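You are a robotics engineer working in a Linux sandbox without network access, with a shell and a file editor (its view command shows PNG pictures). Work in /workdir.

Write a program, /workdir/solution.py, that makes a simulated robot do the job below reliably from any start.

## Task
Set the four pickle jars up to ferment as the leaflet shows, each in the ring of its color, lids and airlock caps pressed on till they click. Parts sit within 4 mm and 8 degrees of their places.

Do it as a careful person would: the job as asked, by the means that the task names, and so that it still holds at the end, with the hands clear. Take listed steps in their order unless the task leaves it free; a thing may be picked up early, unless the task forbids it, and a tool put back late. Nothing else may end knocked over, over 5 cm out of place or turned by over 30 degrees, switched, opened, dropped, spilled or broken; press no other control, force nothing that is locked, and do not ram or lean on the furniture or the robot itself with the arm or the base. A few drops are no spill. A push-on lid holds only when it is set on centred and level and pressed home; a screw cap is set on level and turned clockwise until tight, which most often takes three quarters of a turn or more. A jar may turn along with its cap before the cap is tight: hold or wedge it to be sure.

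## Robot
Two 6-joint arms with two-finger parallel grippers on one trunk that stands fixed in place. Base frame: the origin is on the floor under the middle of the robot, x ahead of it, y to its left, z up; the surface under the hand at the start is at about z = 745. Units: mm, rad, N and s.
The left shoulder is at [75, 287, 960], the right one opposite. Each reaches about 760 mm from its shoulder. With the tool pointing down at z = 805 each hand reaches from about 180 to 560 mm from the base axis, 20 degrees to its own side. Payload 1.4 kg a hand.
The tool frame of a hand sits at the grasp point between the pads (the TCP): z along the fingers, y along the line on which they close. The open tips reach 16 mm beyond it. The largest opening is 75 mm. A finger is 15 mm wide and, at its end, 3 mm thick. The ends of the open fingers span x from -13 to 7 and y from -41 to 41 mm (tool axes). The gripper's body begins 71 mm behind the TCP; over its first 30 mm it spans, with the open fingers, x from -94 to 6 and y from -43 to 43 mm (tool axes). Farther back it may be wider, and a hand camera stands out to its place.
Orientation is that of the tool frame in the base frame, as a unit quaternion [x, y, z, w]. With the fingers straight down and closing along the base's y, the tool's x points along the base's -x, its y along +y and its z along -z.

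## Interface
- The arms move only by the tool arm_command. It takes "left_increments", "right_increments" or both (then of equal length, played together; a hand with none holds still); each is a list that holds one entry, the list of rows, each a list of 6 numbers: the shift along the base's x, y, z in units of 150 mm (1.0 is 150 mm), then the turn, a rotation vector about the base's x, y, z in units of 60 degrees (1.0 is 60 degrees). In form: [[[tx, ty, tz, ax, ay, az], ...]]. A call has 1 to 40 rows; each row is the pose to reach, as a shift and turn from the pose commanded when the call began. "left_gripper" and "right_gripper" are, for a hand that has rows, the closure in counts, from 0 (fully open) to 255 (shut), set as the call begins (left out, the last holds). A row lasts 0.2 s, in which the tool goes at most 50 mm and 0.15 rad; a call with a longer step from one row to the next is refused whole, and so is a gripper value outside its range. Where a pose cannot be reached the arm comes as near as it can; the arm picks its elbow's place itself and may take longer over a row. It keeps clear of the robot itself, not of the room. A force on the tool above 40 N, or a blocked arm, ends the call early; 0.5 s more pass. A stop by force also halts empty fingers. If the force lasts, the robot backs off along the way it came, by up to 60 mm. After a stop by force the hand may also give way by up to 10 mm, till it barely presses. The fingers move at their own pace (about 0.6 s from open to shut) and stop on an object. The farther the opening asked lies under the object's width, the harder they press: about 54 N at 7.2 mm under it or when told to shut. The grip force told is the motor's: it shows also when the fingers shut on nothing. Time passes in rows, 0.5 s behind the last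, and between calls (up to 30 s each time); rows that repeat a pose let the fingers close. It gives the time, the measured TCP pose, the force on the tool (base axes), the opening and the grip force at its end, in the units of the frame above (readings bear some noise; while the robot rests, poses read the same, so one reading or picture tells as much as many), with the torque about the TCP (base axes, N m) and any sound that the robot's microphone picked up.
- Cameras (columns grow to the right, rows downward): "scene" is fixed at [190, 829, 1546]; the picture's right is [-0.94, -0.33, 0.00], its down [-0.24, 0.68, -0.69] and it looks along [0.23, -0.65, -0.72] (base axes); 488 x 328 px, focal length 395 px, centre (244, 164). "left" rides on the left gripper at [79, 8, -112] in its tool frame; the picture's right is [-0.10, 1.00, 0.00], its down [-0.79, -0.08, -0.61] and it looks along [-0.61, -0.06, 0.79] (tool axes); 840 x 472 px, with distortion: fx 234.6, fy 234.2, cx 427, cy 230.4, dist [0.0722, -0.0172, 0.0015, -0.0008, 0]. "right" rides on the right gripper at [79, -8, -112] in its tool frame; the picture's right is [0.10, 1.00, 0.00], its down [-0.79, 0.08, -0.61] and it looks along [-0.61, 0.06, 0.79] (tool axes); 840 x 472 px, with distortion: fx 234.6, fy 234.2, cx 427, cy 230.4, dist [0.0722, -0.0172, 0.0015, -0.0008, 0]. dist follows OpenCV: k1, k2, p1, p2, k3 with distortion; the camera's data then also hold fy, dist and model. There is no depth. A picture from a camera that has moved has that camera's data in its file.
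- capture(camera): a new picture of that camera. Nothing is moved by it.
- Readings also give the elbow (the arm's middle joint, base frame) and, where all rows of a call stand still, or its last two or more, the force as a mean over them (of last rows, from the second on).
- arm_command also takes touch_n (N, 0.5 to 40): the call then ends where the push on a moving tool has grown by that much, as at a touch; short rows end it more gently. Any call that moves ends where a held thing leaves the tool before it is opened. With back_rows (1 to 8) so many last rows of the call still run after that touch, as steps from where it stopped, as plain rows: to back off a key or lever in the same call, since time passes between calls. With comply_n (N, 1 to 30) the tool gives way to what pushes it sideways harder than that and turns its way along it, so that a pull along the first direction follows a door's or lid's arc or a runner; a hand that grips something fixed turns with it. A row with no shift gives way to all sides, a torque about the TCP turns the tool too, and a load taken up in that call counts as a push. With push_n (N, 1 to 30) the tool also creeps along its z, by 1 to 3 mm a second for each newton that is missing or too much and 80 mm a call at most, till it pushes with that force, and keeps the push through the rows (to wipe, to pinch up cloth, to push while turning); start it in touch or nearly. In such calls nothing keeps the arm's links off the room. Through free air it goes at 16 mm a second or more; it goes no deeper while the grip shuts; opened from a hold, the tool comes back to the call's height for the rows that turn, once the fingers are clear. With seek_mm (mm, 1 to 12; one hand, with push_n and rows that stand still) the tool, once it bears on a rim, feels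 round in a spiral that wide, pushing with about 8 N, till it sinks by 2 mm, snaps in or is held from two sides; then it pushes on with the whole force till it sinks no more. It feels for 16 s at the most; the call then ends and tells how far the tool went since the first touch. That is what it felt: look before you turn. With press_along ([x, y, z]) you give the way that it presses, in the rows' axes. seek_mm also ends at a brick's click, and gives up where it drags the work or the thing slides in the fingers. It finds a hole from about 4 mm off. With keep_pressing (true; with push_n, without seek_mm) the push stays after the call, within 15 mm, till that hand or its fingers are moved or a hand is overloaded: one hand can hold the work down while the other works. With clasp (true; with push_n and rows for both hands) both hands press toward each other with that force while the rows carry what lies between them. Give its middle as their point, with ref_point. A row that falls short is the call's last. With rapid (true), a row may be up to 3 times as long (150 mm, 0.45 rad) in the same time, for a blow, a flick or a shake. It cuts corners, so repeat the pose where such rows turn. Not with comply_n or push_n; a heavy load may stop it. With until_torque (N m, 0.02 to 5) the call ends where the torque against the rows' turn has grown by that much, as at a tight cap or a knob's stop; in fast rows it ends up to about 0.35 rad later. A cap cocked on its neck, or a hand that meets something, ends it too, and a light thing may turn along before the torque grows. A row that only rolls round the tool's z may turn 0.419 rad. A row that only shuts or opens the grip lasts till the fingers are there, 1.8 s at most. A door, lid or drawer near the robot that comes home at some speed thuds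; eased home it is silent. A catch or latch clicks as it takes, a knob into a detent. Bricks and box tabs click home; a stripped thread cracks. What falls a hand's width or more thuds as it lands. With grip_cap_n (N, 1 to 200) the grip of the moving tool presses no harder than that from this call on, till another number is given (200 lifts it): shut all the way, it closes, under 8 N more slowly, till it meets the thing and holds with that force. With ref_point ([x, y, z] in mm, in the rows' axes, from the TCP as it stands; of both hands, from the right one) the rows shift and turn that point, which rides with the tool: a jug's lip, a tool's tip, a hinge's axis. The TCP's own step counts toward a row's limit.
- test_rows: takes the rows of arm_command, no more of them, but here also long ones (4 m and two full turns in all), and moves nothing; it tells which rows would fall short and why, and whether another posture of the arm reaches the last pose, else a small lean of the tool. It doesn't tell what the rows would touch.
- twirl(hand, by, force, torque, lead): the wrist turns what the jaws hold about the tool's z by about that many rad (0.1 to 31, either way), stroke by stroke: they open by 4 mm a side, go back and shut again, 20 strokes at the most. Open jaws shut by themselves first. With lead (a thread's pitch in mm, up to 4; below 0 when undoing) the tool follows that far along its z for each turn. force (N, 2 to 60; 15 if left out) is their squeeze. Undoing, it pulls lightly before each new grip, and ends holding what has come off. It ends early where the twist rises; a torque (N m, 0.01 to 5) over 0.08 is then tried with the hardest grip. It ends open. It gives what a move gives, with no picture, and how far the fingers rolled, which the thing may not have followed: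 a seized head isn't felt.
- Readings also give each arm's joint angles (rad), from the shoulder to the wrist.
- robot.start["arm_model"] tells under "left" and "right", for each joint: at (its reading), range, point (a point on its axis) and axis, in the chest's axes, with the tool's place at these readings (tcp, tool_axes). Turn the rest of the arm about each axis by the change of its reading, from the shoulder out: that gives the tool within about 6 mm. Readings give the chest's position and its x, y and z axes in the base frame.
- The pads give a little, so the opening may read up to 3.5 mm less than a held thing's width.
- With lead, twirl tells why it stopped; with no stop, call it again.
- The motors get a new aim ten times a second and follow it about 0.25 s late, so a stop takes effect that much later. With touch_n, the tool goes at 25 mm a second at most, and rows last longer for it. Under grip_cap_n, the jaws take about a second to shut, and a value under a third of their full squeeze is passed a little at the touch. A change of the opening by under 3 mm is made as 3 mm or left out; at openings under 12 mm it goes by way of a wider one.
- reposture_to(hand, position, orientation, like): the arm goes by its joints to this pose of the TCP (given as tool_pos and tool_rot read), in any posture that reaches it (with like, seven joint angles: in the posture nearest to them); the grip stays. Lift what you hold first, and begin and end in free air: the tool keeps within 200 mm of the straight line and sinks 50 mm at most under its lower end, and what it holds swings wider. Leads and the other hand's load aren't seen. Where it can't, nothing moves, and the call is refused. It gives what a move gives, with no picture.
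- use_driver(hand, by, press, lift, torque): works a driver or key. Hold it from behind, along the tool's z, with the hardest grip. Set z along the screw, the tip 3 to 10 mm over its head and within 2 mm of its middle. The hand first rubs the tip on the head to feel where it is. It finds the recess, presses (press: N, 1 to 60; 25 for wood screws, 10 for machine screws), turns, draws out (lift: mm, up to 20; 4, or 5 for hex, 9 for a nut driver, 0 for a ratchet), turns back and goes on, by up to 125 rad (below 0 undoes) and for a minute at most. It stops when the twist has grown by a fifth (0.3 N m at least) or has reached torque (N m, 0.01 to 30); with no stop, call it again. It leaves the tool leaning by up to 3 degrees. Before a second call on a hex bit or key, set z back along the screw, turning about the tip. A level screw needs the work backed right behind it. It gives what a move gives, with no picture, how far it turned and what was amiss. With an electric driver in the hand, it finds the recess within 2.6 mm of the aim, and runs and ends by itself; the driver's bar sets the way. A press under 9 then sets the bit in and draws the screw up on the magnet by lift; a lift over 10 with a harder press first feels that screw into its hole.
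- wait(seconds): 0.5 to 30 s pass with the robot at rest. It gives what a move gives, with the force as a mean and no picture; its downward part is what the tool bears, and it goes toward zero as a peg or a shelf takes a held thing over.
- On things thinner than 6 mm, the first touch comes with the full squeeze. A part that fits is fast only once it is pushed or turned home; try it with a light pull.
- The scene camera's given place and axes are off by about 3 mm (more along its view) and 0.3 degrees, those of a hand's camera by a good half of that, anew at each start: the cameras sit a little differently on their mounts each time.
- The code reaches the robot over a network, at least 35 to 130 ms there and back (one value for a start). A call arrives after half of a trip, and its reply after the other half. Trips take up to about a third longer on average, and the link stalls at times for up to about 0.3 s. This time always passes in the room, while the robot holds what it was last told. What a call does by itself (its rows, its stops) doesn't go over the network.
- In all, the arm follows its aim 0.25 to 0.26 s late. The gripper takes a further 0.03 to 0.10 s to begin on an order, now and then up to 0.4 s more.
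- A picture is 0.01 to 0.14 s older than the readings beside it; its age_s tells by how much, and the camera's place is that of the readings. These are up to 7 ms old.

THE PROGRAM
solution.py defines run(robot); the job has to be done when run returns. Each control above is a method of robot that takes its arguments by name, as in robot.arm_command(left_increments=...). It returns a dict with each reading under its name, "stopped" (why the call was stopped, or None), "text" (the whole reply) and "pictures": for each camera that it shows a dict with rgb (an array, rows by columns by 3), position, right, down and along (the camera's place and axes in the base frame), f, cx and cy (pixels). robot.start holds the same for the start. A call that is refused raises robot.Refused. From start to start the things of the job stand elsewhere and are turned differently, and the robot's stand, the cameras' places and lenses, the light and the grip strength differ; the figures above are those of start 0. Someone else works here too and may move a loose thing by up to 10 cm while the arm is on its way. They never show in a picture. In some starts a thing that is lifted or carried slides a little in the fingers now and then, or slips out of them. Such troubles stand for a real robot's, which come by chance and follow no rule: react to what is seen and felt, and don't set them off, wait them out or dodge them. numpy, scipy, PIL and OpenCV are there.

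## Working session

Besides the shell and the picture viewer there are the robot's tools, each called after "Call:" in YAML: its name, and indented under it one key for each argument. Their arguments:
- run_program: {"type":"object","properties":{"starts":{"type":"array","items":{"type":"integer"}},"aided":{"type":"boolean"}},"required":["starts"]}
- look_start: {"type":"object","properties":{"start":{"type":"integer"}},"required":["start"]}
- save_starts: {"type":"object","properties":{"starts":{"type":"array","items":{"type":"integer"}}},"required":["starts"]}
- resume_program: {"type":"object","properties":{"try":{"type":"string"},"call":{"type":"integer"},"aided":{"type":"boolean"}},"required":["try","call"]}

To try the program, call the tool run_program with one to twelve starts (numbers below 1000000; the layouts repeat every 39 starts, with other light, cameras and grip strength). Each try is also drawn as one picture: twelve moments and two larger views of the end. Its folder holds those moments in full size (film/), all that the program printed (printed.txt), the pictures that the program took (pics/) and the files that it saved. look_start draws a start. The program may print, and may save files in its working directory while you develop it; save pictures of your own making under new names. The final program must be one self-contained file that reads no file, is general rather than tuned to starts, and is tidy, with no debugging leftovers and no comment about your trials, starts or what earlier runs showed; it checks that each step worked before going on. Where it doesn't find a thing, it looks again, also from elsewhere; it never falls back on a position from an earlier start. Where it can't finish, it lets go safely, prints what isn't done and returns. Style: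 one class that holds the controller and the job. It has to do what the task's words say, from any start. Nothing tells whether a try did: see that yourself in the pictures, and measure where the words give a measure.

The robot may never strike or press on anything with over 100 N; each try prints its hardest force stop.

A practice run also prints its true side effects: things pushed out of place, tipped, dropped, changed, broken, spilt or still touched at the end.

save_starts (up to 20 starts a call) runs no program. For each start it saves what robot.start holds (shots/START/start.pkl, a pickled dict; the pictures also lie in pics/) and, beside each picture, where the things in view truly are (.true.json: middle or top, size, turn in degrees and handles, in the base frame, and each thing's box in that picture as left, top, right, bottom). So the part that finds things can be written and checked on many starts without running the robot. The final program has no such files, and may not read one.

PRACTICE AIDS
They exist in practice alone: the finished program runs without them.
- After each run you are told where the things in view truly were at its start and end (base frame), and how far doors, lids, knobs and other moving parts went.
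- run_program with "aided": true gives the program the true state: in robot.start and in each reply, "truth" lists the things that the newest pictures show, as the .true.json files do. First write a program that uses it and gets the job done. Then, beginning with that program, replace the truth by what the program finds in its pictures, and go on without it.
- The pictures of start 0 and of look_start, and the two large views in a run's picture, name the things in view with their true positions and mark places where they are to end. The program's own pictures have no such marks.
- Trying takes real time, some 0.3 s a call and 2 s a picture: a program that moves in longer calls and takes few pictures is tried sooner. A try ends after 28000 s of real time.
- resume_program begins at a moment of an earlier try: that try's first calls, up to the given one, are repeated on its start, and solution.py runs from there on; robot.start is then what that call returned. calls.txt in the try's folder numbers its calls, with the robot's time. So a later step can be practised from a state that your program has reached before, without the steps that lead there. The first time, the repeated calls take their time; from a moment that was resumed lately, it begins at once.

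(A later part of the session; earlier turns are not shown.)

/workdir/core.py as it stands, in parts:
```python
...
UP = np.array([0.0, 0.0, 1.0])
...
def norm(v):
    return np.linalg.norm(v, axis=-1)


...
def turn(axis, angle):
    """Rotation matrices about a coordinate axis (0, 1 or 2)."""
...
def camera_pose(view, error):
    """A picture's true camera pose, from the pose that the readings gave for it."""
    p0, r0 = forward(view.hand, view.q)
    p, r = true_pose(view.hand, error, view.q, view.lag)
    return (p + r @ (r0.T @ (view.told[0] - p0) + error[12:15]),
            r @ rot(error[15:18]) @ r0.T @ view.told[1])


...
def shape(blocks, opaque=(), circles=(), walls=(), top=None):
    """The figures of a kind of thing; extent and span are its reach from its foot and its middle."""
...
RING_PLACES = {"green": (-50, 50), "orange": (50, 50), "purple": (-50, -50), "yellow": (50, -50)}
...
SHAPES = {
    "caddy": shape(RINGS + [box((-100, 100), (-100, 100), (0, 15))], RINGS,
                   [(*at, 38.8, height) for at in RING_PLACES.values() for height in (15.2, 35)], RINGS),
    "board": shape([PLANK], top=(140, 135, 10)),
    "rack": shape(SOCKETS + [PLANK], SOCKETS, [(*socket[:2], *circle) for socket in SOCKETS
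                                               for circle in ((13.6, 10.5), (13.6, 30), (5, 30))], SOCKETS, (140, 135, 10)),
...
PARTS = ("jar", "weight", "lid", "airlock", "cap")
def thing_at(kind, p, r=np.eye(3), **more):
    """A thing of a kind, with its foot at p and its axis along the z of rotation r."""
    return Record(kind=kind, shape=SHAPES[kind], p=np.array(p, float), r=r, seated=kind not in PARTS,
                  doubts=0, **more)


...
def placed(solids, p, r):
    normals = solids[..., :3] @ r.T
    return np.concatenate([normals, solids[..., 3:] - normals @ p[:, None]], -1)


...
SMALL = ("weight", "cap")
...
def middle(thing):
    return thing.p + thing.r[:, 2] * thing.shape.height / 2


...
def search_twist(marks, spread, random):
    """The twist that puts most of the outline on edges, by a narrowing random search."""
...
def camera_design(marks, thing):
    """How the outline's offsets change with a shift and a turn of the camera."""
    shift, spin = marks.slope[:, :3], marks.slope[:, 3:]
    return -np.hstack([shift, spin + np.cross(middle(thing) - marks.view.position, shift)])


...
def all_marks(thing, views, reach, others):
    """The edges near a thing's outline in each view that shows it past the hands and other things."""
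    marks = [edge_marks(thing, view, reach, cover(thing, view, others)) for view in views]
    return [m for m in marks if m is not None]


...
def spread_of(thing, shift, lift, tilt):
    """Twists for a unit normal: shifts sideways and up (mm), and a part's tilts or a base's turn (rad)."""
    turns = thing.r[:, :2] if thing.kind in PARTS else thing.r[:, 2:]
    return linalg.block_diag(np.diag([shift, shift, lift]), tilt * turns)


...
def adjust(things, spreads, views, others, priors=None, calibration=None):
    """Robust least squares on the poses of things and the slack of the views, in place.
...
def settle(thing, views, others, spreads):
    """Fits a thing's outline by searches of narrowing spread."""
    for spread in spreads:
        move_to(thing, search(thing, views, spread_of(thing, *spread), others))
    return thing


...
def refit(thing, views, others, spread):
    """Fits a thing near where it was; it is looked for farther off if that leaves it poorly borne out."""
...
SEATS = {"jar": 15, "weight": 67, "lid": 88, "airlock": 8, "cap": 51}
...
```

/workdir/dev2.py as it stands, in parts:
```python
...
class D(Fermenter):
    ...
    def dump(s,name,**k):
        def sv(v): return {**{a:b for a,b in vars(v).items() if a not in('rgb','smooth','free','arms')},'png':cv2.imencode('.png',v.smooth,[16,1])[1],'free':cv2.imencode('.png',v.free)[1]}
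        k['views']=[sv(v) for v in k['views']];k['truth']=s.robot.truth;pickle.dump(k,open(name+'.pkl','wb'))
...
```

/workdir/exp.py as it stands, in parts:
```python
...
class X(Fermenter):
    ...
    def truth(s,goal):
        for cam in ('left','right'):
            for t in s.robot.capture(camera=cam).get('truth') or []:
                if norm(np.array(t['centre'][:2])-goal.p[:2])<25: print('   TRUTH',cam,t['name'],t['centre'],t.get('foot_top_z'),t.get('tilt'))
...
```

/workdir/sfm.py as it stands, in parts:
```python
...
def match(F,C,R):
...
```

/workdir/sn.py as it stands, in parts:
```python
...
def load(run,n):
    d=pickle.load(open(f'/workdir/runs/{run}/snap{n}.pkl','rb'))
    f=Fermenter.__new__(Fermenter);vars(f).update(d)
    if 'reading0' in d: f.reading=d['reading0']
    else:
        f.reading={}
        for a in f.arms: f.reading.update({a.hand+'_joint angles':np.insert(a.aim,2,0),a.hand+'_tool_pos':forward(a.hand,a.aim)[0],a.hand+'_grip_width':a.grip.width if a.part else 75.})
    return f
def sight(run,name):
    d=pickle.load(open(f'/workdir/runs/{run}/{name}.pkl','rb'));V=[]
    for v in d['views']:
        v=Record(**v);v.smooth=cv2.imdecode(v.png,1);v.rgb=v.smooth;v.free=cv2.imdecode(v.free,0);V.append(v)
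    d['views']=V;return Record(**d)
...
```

View /workdir/v/a.png

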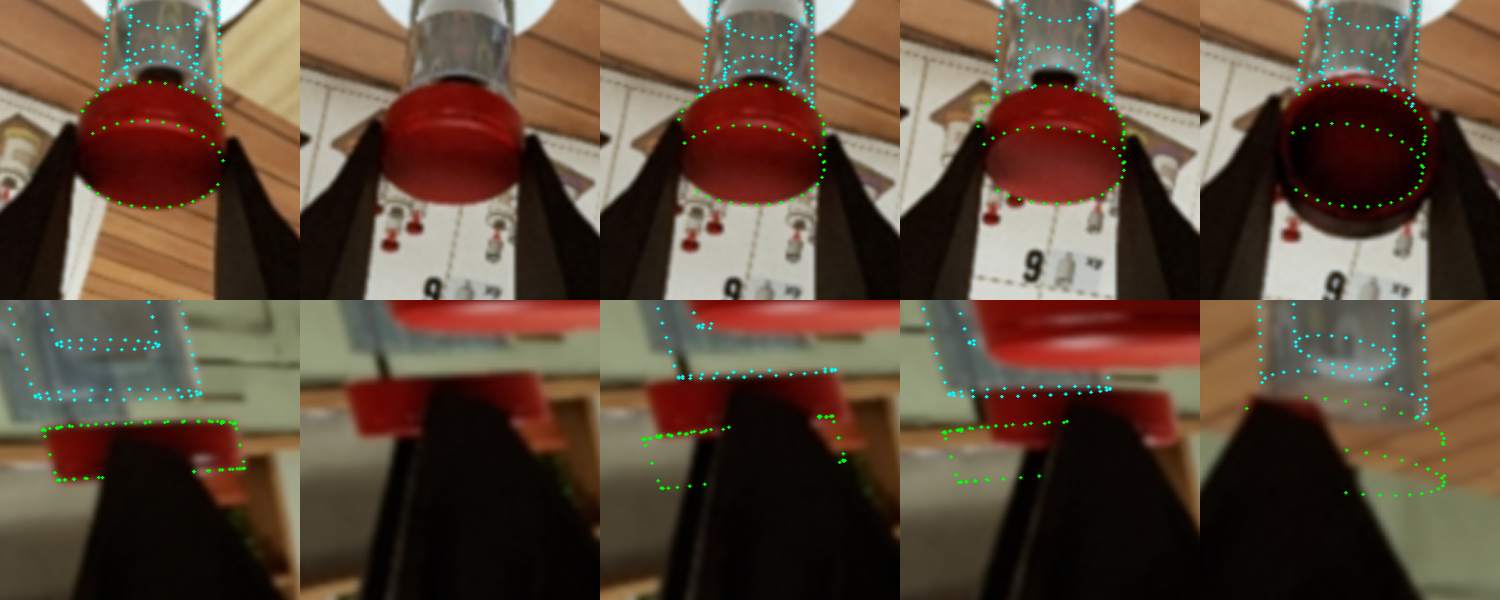

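```bash
cd /workdir; cat > rp.py <<'E'
# replay of sight_load dumps: cases(runs) yields records with fresh views/things and the true part-minus-stack offset
from sn import *
import glob,copy,re
def cases(runs,kinds=PARTS):
    for run in runs:
        err={a.hand:a.error for a in load(run,sorted(int(f.split('snap')[1][:-4]) for f in glob.glob(f'runs/{run}/snap*.pkl'))[1]).arms}
        first=False
        for l in open(f'runs/{run}/log.txt'):
            m=re.match(r'\d+ (FETCH|TAKE) (\w+)',l)
            if m: first=True;kind=m[2]
            m=re.match(r'    load (\d+)',l)
            if not m: continue
            f,first=first,False
            if kind not in kinds: continue
            d=sight(run,'sight'+m[1]);idx=[next(i for i,t in enumerate(d.things) if t is x) for x in d.focus]
            for v in d.views:
                p,r=camera_pose(v,err[v.hand]);v.hands=placed(v.hands,p-v.position,np.eye(3)) if v is d.views[1] else v.hands;v.position,v.rotation=p,r
            for t in d.old: t.shape=SHAPES[t.kind]
            part,base=(d.old[i] for i in idx);tr=None
            A=np.array([t['centre'] for t in d.truth]);N=[t['name'] for t in d.truth]
            def near(p,ok,lim):
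                k=[i for i,n in enumerate(N) if ok(n) and norm(A[i]-p)<lim];return A[min(k,key=lambda i:norm(A[i]-p))] if k else None
            tp=near(middle(part),lambda n:n.endswith(kind),30)
            if kind=='jar':
                c=[t for t in d.truth if t['name'].endswith('caddy')]
                if c and tp is not None:
                    a=np.radians(c[0]['turn_deg'] if 'turn_deg' in c[0] else [v for k,v in c[0].items() if 'turn' in k][0])
                    P=[np.array(c[0]['centre'])+turn(2,a)@[x,y,0] for x in(-50,50) for y in(-50,50)];q=min(P,key=lambda q:norm((q-tp)[:2]));tr=tp-[*q[:2],809]
            else:
                tj=near(np.r_[base.p[:2],809],lambda n:n.endswith('jar'),30)
                if tp is not None and tj is not None: tr=tp-[*tj[:2],dict(weight=839,lid=861,airlock=886,cap=913)[kind]]
            yield Record(run=run,n=int(m[1]),first=f,views=d.views,things=d.old,part=part,base=base,truth=tr,kind=kind,was=d.focus)
if __name__=='__main__':
    runs=[r[5:] for r in sorted(glob.glob('runs/027_start*'))]
    C=list(cases(runs));print(len(C),{k:(sum(c.kind==k for c in C),sum(c.kind==k and c.truth is not None for c in C)) for k in PARTS})
    d=sight(runs[0],'sight%d'%C[0].n);print(d.truth[0])
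E
OMP_NUM_THREADS=1 python3 rp.py 2>&1 | tail
```

```text
Traceback (most recent call last):
  File "/workdir/rp.py", line 35, in <module>
    C=list(cases(runs));print(len(C),{k:(sum(c.kind==k for c in C),sum(c.kind==k and c.truth is not None for c in C)) for k in PARTS})
  File "/workdir/rp.py", line 27, in cases
    a=np.radians(c[0]['turn_deg'] if 'turn_deg' in c[0] else [v for k,v in c[0].items() if 'turn' in k][0])
                                                             ~~~~~~~~~~~~~~~~~~~~~~~~~~~~~~~~~~~~~~~~~~^^^
IndexError: list index out of range
```

```bash
cd /workdir; python3 -c "
from sn import *
print(sight('027_start43','sight534').truth[0])"; sed -i "s/a=np.radians(c\[0\]\['turn_deg'\].*/a=np.radians([v for k,v in c[0].items() if 'yaw' in k or 'turn' in k or 'deg' in k][0])/" rp.py; OMP_NUM_THREADS=1 python3 rp.py 2>&1 | tail -3
```

```text
{'name': 'fermenting caddy', 'centre': [464.0, -108.0, 762.0], 'size': [200.0, 200.0, 35.0], 'yaw': -160.0, 'tilt': 0, 'foot_top_z': [745.0, 780.0]}
290 {'jar': (59, 59), 'weight': (52, 52), 'lid': (56, 30), 'airlock': (55, 55), 'cap': (68, 9)}
{'name': 'fermenting caddy', 'centre': [464.0, -108.0, 762.0], 'size': [200.0, 200.0, 35.0], 'yaw': -160.0, 'tilt': 0, 'foot_top_z': [745.0, 780.0]}
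```

```bash
cd /workdir; cat > t46.py <<'E'
from rp import *
import core
def joined(a,b,lift):
    up=np.r_[[0]*6,lift,lift]
    return Record(**{**vars(a),'circles':a.circles+[(x,y,r,h+lift) for x,y,r,h in b.circles],'walls':np.vstack([a.walls,b.walls+up]),'span':55})
LA=joined(SHAPES['lid'],SHAPES['airlock'],8)
def reg(view,things,others,s=1.5):
    M=[]
    for t in things:
        for m in all_marks(t,[view],5,others):
            m.slope=camera_design(m,t);M.append(m)
    if M:
        shift=search_twist(M,s*np.eye(6,3),np.random.default_rng(0))[:3]
        view.position,view.hands=view.position+shift,placed(view.hands,shift,np.eye(3))
def run(c,v):
    part,base,V,T=c.part,c.base,c.views,c.things
    seat=SEATS[c.kind]
    if c.kind=='cap' and v>0:
        lid=min((t for t in T if t.kind=='lid'),key=lambda t:norm(t.p-base.p));lid.shape=LA;base=lid;seat=59
    level=thing_at(base.kind,base.p);old=Record(**vars(part))
    sp=(1.5,1.5,0.02 if part.kind in SMALL else 0.035),(1.5,0.5,0.008)
    if v<=1:
        reg(V[1],[base],T)
    elif v==2:
        reg(V[1],[base,part],T)
    elif v==3:
        refit(part,V[:1],T,sp[0]);reg(V[1],[base,part],T)
    elif v>=4:
        refit(part,V[:1],T,sp[0]);settle(base,V[:1],T,[(1,0.3,0.004)]);reg(V[1],[base,part],T)
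    if v==5:
        sp=(1,1,0.02),(1,0.3,0.004)
    sh=[refit(t,V,T,s) for t,s in zip((part,base),sp)]
    adjust([part,base],[spread_of(t,*s) for t,s in zip((part,base),sp)],V,T,[part,level])
    if c.kind=='jar':
        at=min(RING_PLACES.values(),key=lambda at:norm((base.p+base.r@[*at,0]-part.p)[:2]));g=base.p+base.r@[*at,seat]
    else: g=base.p+base.r@[0,0,seat]
    off=middle(part)-g-UP*part.shape.height/2
    return off,middle(part)-middle(old),base.p-level.p,sh,np.degrees(np.arccos(part.r[2,2]))
if __name__=='__main__':
    runs=[r[5:] for r in sorted(glob.glob('runs/027_start*'))];kinds=sys.argv[1].split(',');VS=[int(x) for x in sys.argv[2]]
    R={}
    for c in cases(runs,kinds):
        if c.run.endswith('43') and c.n>557: continue
        for v in VS: R.setdefault((c.kind,v),[]).append((c.run,c.n,c.first,c.truth,*run(copy.deepcopy(c),v)))
    pickle.dump(R,open(f'v/rp_{kinds[0]}.pkl','wb'))
    for (k,v),L in R.items():
        E=np.array([l[4]-l[3] for l in L if l[3] is not None]);J=np.array([l[5] for l in L]);B=np.array([l[6] for l in L]);S=np.array([l[7] for l in L])
        print(k,v,'err xy rms %.2f max %.1f z mean %.1f sd %.1f'%(np.sqrt(np.mean(norm(E[:,:2])**2)),norm(E[:,:2]).max(),E[:,2].mean(),E[:,2].std()),'jump rms %.2f max %.1f'%(np.sqrt(np.mean(norm(J)**2)),norm(J).max()),'base rms %.2f max %.1f'%(np.sqrt(np.mean(norm(B)**2)),norm(B).max()),'share',S.mean(0),S.min(0),'tilt %.2f'%np.mean([l[8] for l in L]))
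E
export OMP_NUM_THREADS=1; (timeout 560 python3 t46.py cap,lid 012345 > o1.txt 2>&1 &  timeout 560 python3 t46.py weight,airlock,jar 0245 > o2.txt 2>&1; wait); tail -20 o1.txt o2.txt 2>/dev/null || cat o1.txt o2.txt
```

```text
lid 0 err xy rms 0.87 max 1.4 z mean -0.5 sd 0.5 jump rms 1.11 max 3.1 base rms 0.68 max 1.6 share [0.66 0.57] [0.51 0.5 ] tilt 0.91
lid 1 err xy rms 0.87 max 1.4 z mean -0.5 sd 0.5 jump rms 1.11 max 3.1 base rms 0.68 max 1.6 share [0.66 0.57] [0.51 0.5 ] tilt 0.91
lid 2 err xy rms 0.91 max 1.5 z mean -0.4 sd 0.5 jump rms 0.96 max 3.1 base rms 0.78 max 1.7 share [0.7  0.56] [0.59 0.48] tilt 0.85
lid 3 err xy rms 0.91 max 1.6 z mean -0.3 sd 0.5 jump rms 1.12 max 3.1 base rms 0.86 max 2.1 share [0.72 0.56] [0.64 0.51] tilt 0.86
lid 4 err xy rms 0.91 max 1.5 z mean -0.3 sd 0.5 jump rms 1.16 max 3.0 base rms 0.94 max 2.0 share [0.72 0.56] [0.65 0.52] tilt 0.85
lid 5 err xy rms 0.94 max 1.6 z mean -0.3 sd 0.5 jump rms 1.15 max 3.0 base rms 0.74 max 1.4 share [0.72 0.56] [0.65 0.49] tilt 0.84
cap 0 err xy rms 0.81 max 1.3 z mean -1.0 sd 1.3 jump rms 2.55 max 6.5 base rms 0.66 max 2.2 share [0.63 0.54] [0.44 0.46] tilt 1.31
cap 1 err xy rms 0.76 max 1.1 z mean -0.0 sd 0.5 jump rms 2.46 max 7.5 base rms 0.63 max 1.3 share [0.65 0.61] [0.54 0.52] tilt 1.28
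cap 2 err xy rms 0.65 max 0.9 z mean 0.0 sd 0.5 jump rms 2.41 max 7.7 base rms 0.60 max 1.2 share [0.67 0.61] [0.54 0.52] tilt 1.20
cap 3 err xy rms 0.62 max 0.9 z mean 0.2 sd 0.6 jump rms 2.39 max 7.6 base rms 0.59 max 1.3 share [0.68 0.61] [0.54 0.52] tilt 1.32
cap 4 err xy rms 0.70 max 0.9 z mean 0.1 sd 0.6 jump rms 2.35 max 7.1 base rms 0.78 max 1.6 share [0.7  0.63] [0.58 0.53] tilt 1.25
cap 5 err xy rms 0.65 max 0.9 z mean 0.1 sd 0.6 jump rms 2.40 max 7.1 base rms 0.66 max 1.4 share [0.69 0.63] [0.56 0.52] tilt 1.25
jar 0 err xy rms 1.09 max 2.8 z mean 0.7 sd 0.5 jump rms 1.33 max 3.6 base rms 0.37 max 0.9 share [0.57 0.67] [0.5  0.56] tilt 0.81
jar 2 err xy rms 1.09 max 2.8 z mean 0.8 sd 0.5 jump rms 1.29 max 3.6 base rms 0.43 max 1.3 share [0.58 0.67] [0.5  0.56] tilt 0.82
jar 4 err xy rms 1.17 max 2.8 z mean 0.8 sd 0.6 jump rms 1.60 max 4.1 base rms 0.58 max 1.5 share [0.58 0.69] [0.52 0.6 ] tilt 0.91
jar 5 err xy rms 1.20 max 2.8 z mean 0.9 sd 0.6 jump rms 1.59 max 4.1 base rms 0.49 max 1.4 share [0.58 0.69] [0.51 0.6 ] tilt 0.85
weight 0 err xy rms 1.03 max 3.1 z mean 0.8 sd 0.9 jump rms 1.19 max 2.5 base rms 0.82 max 2.4 share [0.57 0.59] [0.45 0.48] tilt 0.88
weight 2 err xy rms 1.11 max 3.6 z mean 0.8 sd 0.8 jump rms 0.96 max 2.4 base rms 0.90 max 2.5 share [0.57 0.59] [0.45 0.49] tilt 0.91
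weight 4 err xy rms 1.00 max 3.1 z mean 0.7 sd 0.8 jump rms 1.05 max 2.1 base rms 1.03 max 2.5 share [0.58 0.6 ] [0.47 0.5 ] tilt 1.27
weight 5 err xy rms 1.00 max 3.0 z mean 0.7 sd 0.8 jump rms 1.10 max 2.5 base rms 0.82 max 2.0 share [0.58 0.6 ] [0.47 0.5 ] tilt 1.22
airlock 0 err xy rms 0.68 max 1.5 z mean 0.1 sd 0.6 jump rms 1.61 max 7.0 base rms 0.57 max 1.4 share [0.55 0.73] [0.47 0.56] tilt 0.89
airlock 2 err xy rms 0.68 max 1.5 z mean 0.1 sd 0.6 jump rms 1.55 max 6.9 base rms 0.64 max 2.6 share [0.55 0.73] [0.47 0.57] tilt 0.91
airlock 4 err xy rms 0.83 max 3.0 z mean 0.2 sd 0.7 jump rms 1.75 max 5.9 base rms 0.72 max 2.1 share [0.55 0.74] [0.47 0.62] tilt 1.10
airlock 5 err xy rms 0.84 max 3.0 z mean 0.2 sd 0.7 jump rms 1.77 max 5.9 base rms 0.63 max 1.8 share [0.55 0.74] [0.47 0.61] tilt 1.10
```

```bash
cd /workdir && ls && wc -l src/* && cat src/00_head* src/10_geo* src/20_calib*
```

```text
__pycache__
an1.py
an2.py
an3.py
an4.py
an5.py
anch.pkl
build.py
cols.pkl
cols2.pkl
cols3.pkl
core.py
dev.py
dev2.py
ed.py
exp.py
kin.py
kin0.py
o1.txt
o2.txt
pal.py
pics
rp.py
runs
selfcol.pkl
sfm.py
shots
sn.py
solution.py
src
st.py
start0
t1.py
t10.py
t11.py
t12.py
t13.py
t14.py
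t15.py
t16.py
t17.py
t18.py
t19.py
t2.py
t20.py
t21.py
t22.py
t23.py
t24.py
t25.py
t26.py
t27.py
t28.py
t29.py
t3.py
t30.py
t31.py
t32.py
t33.py
t34.py
t35.py
t36.py
t37.py
t38.py
t39.py
t4.py
t40.py
t41.py
t42.py
t43.py
t44.py
t45.py
t46.py
t5.py
t6.py
t7.py
t8.py
t9.py
tl.py
truthlib.py
v
w25.pkl
   15 src/00_head.py
  135 src/10_geo.py
  156 src/20_calib.py
  191 src/30_shapes.py
  209 src/40_fit.py
  355 src/50_find.py
  179 src/60_plan.py
  227 src/70_control.py
  174 src/75_look.py
   62 src/80_job.py
  164 src/85_act.py
    4 src/99_run.py
 1871 total
"""Sets up the fermenting kit: jars into their rings, then weights, lids, airlocks and caps.

Lengths are in mm and angles in rad. A pose is a pair (position, rotation matrix). Every part is a
body of revolution, placed by the middle of its underside (foot) and the direction of its axis.
"""
import contextlib
import functools
import itertools
from types import SimpleNamespace as Record

import cv2
import numpy as np
from scipy import linalg, ndimage, sparse
from scipy.spatial.transform import Rotation

# ---------------------------------------------------------------------------------- geometry

TABLE, BOARD = 745.0, 755.0
UP = np.array([0.0, 0.0, 1.0])
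SIDE = {"left": 1, "right": -1}
OTHER = {"left": "right", "right": "left"}
Q_MIN = np.array([-2.583, -1.536, 0.45, -1.536, 0.035, -2.059])
Q_MAX = np.array([3.019, 2.059, 3.054, 1.536, 3.107, 2.059])
UPPER_ARM, FOREARM, WRIST_LINK = 264.0, np.array([245.0, 0.0, 60.0]), 74.0
WRIST_TO_TCP = np.array([44.0, 0.0, 166.3])


def norm(v):
    return np.linalg.norm(v, axis=-1)


def unit(v):
    return np.asarray(v, float) / np.maximum(norm(v), 1e-9)[..., None]


def turn(axis, angle):
    """Rotation matrices about a coordinate axis (0, 1 or 2)."""
    i, j = (axis + 1) % 3, (axis + 2) % 3
    m = np.zeros(np.shape(angle) + (3, 3))
    m[..., axis, axis] = 1
    m[..., i, i] = m[..., j, j] = np.cos(angle)
    m[..., j, i] = np.sin(angle)
    m[..., i, j] = -m[..., j, i]
    return m


SPINS = turn(2, np.radians(np.arange(0, 360, 10)))


def rot(vector):
    return Rotation.from_rotvec(vector).as_matrix()


def rotvec(matrix):
    return Rotation.from_matrix(matrix).as_rotvec()


def apply(matrix, vector):
    return (matrix @ np.asarray(vector, float)[..., None])[..., 0]


def angle_between(a, b):
    return np.arctan2(norm(np.cross(a, b)), np.sum(a * b, axis=-1))


def align(a, b):
    """The smallest rotation that takes direction a to direction b."""
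    return rot(unit(np.cross(a, b) + [1e-12, 0, 0]) * angle_between(a, b))


def tool_down(yaw, pitch, bank=0.0):
    """The tool pointing down, then leaned toward the heading yaw by pitch and sideways by bank."""
    return turn(2, yaw) @ turn(1, -np.asarray(pitch)) @ turn(0, bank) @ np.diag([-1.0, 1.0, -1.0])


def arm_base(hand):
    return np.array([60.0, 300.0 * SIDE[hand], 960.0])


def chain(hand, q):
    """Shoulder, elbow, wrist pitch joint, wrist centre, TCP and tool rotation for joint angles."""
    side, q = SIDE[hand], np.asarray(q)
    r = turn(2, -side * q[..., 0])
    shoulder = arm_base(hand) + 20 * r[..., 0]
    r = r @ turn(1, q[..., 1])
    elbow = shoulder + UPPER_ARM * r[..., 2]
    r = r @ turn(1, q[..., 2] - np.pi / 2)
    knuckle = elbow + r @ FOREARM
    r = r @ turn(1, q[..., 3])
    wrist = knuckle + WRIST_LINK * r[..., 0]
    r = r @ turn(2, side * (q[..., 4] - np.pi / 2)) @ turn(0, -side * q[..., 5]) @ turn(1, np.pi / 2)
    return shoulder, elbow, knuckle, wrist, wrist + r @ WRIST_TO_TCP, r


def forward(hand, q):
    return chain(hand, q)[4:]


def inverse(hand, p, r):
    """Joint angles for tool poses, elbow up; NaN where a pose is out of reach."""
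    side, length = SIDE[hand], norm(FOREARM)
    w = p - r @ WRIST_TO_TCP - arm_base(hand)
    heading = np.arctan2(w[..., 1], w[..., 0])
    local = turn(2, -heading) @ r @ turn(1, -np.pi / 2)
    yaw = np.arcsin(np.clip(local[..., 1, 0], -1, 1))
    pitch = np.pi / 2 - np.arctan2(local[..., 0, 0], -local[..., 2, 0])
    rest = turn(2, -yaw) @ turn(1, -pitch) @ local
    roll = np.arctan2(rest[..., 2, 1], rest[..., 1, 1])
    out = np.hypot(w[..., 0], w[..., 1]) - 20 - WRIST_LINK * np.cos(pitch)
    up = w[..., 2] + WRIST_LINK * np.sin(pitch)
    cos = (out**2 + up**2 - UPPER_ARM**2 - length**2) / (2 * UPPER_ARM * length)
    bend = np.arccos(np.where(np.abs(cos) <= 1, cos, np.nan))
    shoulder = np.arctan2(out, up) - np.arctan2(length * np.sin(bend), UPPER_ARM + length * cos)
    elbow = bend + np.arctan2(FOREARM[2], FOREARM[0])
    return np.stack([-side * heading, shoulder, elbow, pitch - shoulder - elbow + np.pi / 2,
                     side * yaw + np.pi / 2, -side * roll], -1)


def joint_room(q):
    """The least distance of any joint from its limits; negative where there is no solution."""
    return np.nan_to_num(np.minimum(q - Q_MIN, Q_MAX - q).min(-1), nan=-1.0)


def jacobian(hand, q):
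    """Tool shift (mm) and turn (rad) for each radian of each joint."""
    p, r = forward(hand, q + np.vstack([np.zeros(6), 1e-5 * np.eye(6)]))
    return np.hstack([p[1:] - p[0], rotvec(r[1:] @ r[0].T)]).T / 1e-5


def project(view, points):
    """Pixels and depths of points in a hand camera's picture."""
    local = (points - view.position) @ view.rotation
    depth = np.maximum(local[..., 2], 1e-3)
    x, y = local[..., 0] / depth, local[..., 1] / depth
    k1, k2, p1, p2 = view.dist[:4]
    r2 = np.minimum(x * x + y * y, 3.9)
    radial = 1 + r2 * (k1 + k2 * r2)
    u = x * radial + 2 * p1 * x * y + p2 * (r2 + 2 * x * x)
    v = y * radial + p1 * (r2 + 2 * y * y) + 2 * p2 * x * y
    return np.stack([u, v], -1) * view.focal + view.centre, np.where(r2 < 3.9, local[..., 2], -1.0)


def unproject(view, pixels):
    """Normalised image coordinates of pixels."""
    matrix = np.array([[view.focal[0], 0, view.centre[0]], [0, view.focal[1], view.centre[1]], [0, 0, 1]])
    stop = (cv2.TERM_CRITERIA_COUNT, 30, 0)
    pixels = np.asarray(pixels, float).reshape(-1, 1, 2)
    return cv2.undistortPointsIter(pixels, matrix, view.dist, None, None, stop)[:, 0]


# ------------------------------------------------------------------------------- calibration
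# An arm's error model holds, in this order: the joints' zero offsets, their sag under gravity,
# and the shift and turn of the camera on its mount and of the arm on its stand.

BACKLASH = np.array([0.0024, 0.0014, 0.0007, 0.001, 0.0022, 0.0015])
ERROR_MEAN = np.r_[0, 0.003, 0.006, 0.005, 0, 0, 0, 0.0008, 0, 0.005, 0.015, 0,
                   -0.7, 0.3, -1.5, 0, 0, 0, 0, 0, -4, 0, -0.02, 0]
ERROR_SPREAD = np.r_[0.018, 0.009, 0.011, 0.04, 0.03, 0.05, 1e-6, 0.0005, 0.0008, 0.003, 0.007, 1e-6,
                     1.5, 1.3, 1.8, 0.003, 0.003, 0.001, 1.2, 0.7, 2.5, 0.004, 0.009, 0.001]
VIEW_SPREAD = np.array([0.35] * 3 + [0.0012] * 3)


def gravity_torque(hand, q):
    """Rough torque (N m) that the arm's own weight puts on each joint."""
    steps = np.asarray(q)[..., None, :] + np.vstack([np.zeros(6), 1e-4 * np.eye(6)])
    shoulder, elbow, knuckle, wrist, _, r = chain(hand, steps)
    energy = 0.00981 * (0.5 * shoulder + 1.2 * elbow + 0.7 * knuckle + 1.35 * wrist + 63 * r[..., 2])[..., 2]
    return (energy[..., :1] - energy[..., 1:]) / 1e-4


def joint_error(hand, error, q, lag):
    return error[:6] + error[6:12] * gravity_torque(hand, q) - BACKLASH * np.tanh(lag / 0.005)


def true_pose(hand, error, q, lag=0.0):
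    """Where the tool truly is when the motors read q and trail their command by lag."""
    p, r = forward(hand, q + joint_error(hand, error, q, lag))
    stand = rot(error[21:24])
    return arm_base(hand) + error[18:21] + apply(stand, p - arm_base(hand)), stand @ r


def motor_angles(hand, error, p, r):
    """The motor readings at which the tool truly has these poses."""
    stand = rot(error[21:24]).T
    q = inverse(hand, arm_base(hand) + apply(stand, p - arm_base(hand) - error[18:21]), stand @ r)
    return q - joint_error(hand, error, q - error[:6], 0.0)


def camera_pose(view, error):
    """A picture's true camera pose, from the pose that the readings gave for it."""
    p0, r0 = forward(view.hand, view.q)
    p, r = true_pose(view.hand, error, view.q, view.lag)
    return (p + r @ (r0.T @ (view.told[0] - p0) + error[12:15]),
            r @ rot(error[15:18]) @ r0.T @ view.told[1])


def feature_tracks(views):
    """Texture points seen in three or more views: view index, point index, image coordinates."""
    sift = cv2.SIFT_create(1500, contrastThreshold=0.015, enable_precise_upscale=True)
    places, looks = [], []
    for view in views:
        keys, look = sift.detectAndCompute(cv2.cvtColor(view.rgb, cv2.COLOR_RGB2GRAY), view.free)
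        places.append(unproject(view, [key.pt for key in keys]))
        looks.append(np.sqrt(look / look.sum(1, keepdims=True)))
    first = np.cumsum([0] + [len(p) for p in places])
    links = []
    for i, j in itertools.combinations(range(len(views)), 2):
        alike = looks[i] @ looks[j].T
        a, b = np.arange(len(alike)), alike.argmax(1)
        mutual, best = alike.argmax(0)[b] == a, alike[a, b]
        alike[a, b] = 0
        a = np.flatnonzero(mutual & (1 - best < 0.64 * (1 - alike.max(1))))
        if len(a) >= 20:
            inlier = cv2.findEssentialMat(places[i][a], places[j][b[a]], np.eye(3), cv2.USAC_MAGSAC,
                                          0.999, 1 / views[i].focal[0])[1]
            if inlier is not None and inlier.sum() >= 20:
                a = a[inlier[:, 0] > 0]
                links.append(np.c_[first[i] + a, first[j] + b[a]])
    links = np.vstack(links)
    graph = sparse.coo_matrix((np.ones(len(links)), links.T), (first[-1], first[-1]))
    track = sparse.csgraph.connected_components(graph, directed=False)[1]
    owner = np.repeat(np.arange(len(views)), np.diff(first))
    size = np.bincount(track)
    distinct = np.bincount(np.unique(np.c_[track, owner], axis=0)[:, 0])
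    keep = ((size >= 3) & (size == distinct))[track]
    return owner[keep], np.unique(track[keep], return_inverse=True)[1], np.vstack(places)[keep]


def sum_by(index, values, count):
    total = np.zeros((count,) + values.shape[1:])
    np.add.at(total, index, values)
    return total


def error_slope(view, error):
    """How a picture's camera shifts and turns with each figure of its arm's error model."""
    p, r = camera_pose(view, error)
    nudged = [camera_pose(view, error + step) for step in 1e-6 * np.eye(len(error))]
    slope = np.array([np.r_[p1 - p, rotvec(r1 @ r.T)] for p1, r1 in nudged]).T / 1e-6
    return np.hstack([slope, 0 * slope] if view.hand == "left" else [0 * slope, slope])


def calibrate(views):
    """Bundle adjustment of both arms' error models over pictures of the still room.

    Corrects the views. Returns the models, a root of their covariance, the texture points and
    the median miss in pixels.
    """
    seen_by, point, seen_at = feature_tracks(views)
    count, n, size = point.max() + 1, len(views), len(ERROR_MEAN)
    mean = np.r_[ERROR_MEAN, ERROR_MEAN, np.zeros(6 * n)]
    spread = np.r_[ERROR_SPREAD, ERROR_SPREAD, np.tile(VIEW_SPREAD, n)]
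    state = mean.copy()
    errors = {"left": state[:size], "right": state[size:2 * size]}
    gain = views[0].focal[0] / (1 + np.sum(seen_at**2, 1))**0.25

    def cameras():
        positions, rotations, slope = [], [], np.zeros((6 * n, len(state)))
        slope[:, 2 * size:] = np.eye(6 * n)
        for k, view in enumerate(views):
            error, slack = errors[view.hand], state[2 * size + 6 * k:][:6]
            p, r = camera_pose(view, error)
            slope[6 * k:6 * k + 6, :2 * size] = error_slope(view, error)
            positions.append(p + slack[:3])
            rotations.append(rot(slack[3:]) @ r)
        return np.array(positions)[seen_by], np.array(rotations)[seen_by], slope

    for step, scale in enumerate([30, 20, 12, 8, 5, 3, 3, 2, 2, 1.5, 1.5, 1.5, 1.5, 1.5]):
        origin, axes, slope = cameras()
        if step in (0, 3, 6):
            ray = unit(apply(axes, np.c_[seen_at, np.ones(len(point))]))
            across = np.eye(3) - ray[:, :, None] * ray[:, None, :]
            points = apply(np.linalg.pinv(sum_by(point, across, count)), sum_by(point, apply(across, origin), count))
        arm = points[point] - origin
        local = apply(axes.transpose(0, 2, 1), arm)
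        depth = np.maximum(local[:, 2:], 20)
        miss = (local[:, :2] / depth - seen_at) * gain[:, None]
        weight = (local[:, 2] > 20) / (1 + (norm(miss) / scale)**2) / 0.5
        by_local = np.concatenate([np.broadcast_to(np.eye(2), (len(point), 2, 2)),
                                   -(local[:, :2] / depth)[..., None]], 2)
        by_point = (by_local * (gain * weight / depth[:, 0])[:, None, None]) @ axes.transpose(0, 2, 1)
        by_camera = np.concatenate([-by_point, np.cross(by_point, arm[:, None])], 2)
        residual = miss * weight[:, None]
        point_h = sum_by(point, by_point.transpose(0, 2, 1) @ by_point, count)
        point_g = sum_by(point, apply(by_point.transpose(0, 2, 1), residual), count)
        point_h += np.eye(3) / (30 + 0.3 * norm(points - [400, 0, 900]))[:, None, None]**2
        mixed = np.zeros((n, 6, count, 3))
        mixed[seen_by, :, point] = by_camera.transpose(0, 2, 1) @ by_point
        point_inverse = np.linalg.inv(point_h)
        reduce = np.einsum("aipj,pjk->aipk", mixed, point_inverse).reshape(6 * n, -1)
        mixed = mixed.reshape(6 * n, -1)
        h = sparse.block_diag(list(sum_by(seen_by, by_camera.transpose(0, 2, 1) @ by_camera, n))).toarray()
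        g = sum_by(seen_by, apply(by_camera.transpose(0, 2, 1), residual), n).ravel()
        h, g, slope = h - reduce @ mixed.T, g - reduce @ point_g.ravel(), slope * spread
        covariance = np.linalg.inv(slope.T @ h @ slope + np.eye(len(state)))
        change = -covariance @ (slope.T @ g + (state - mean) / spread)
        state += change * spread
        points -= apply(point_inverse, point_g + (mixed.T @ slope @ change).reshape(-1, 3))
    sound = np.bincount(point, norm(miss) < 1, count) >= 3
    for view, slack in zip(views, state[2 * size:].reshape(-1, 6)):
        p, r = camera_pose(view, errors[view.hand])
        view.position, view.rotation = p + slack[:3], rot(slack[3:]) @ r
    doubt = spread[:2 * size, None] * np.linalg.cholesky(covariance[:2 * size, :2 * size])
    return Record(errors=errors, doubt=doubt, points=points[sound], miss=np.median(norm(miss)))
```

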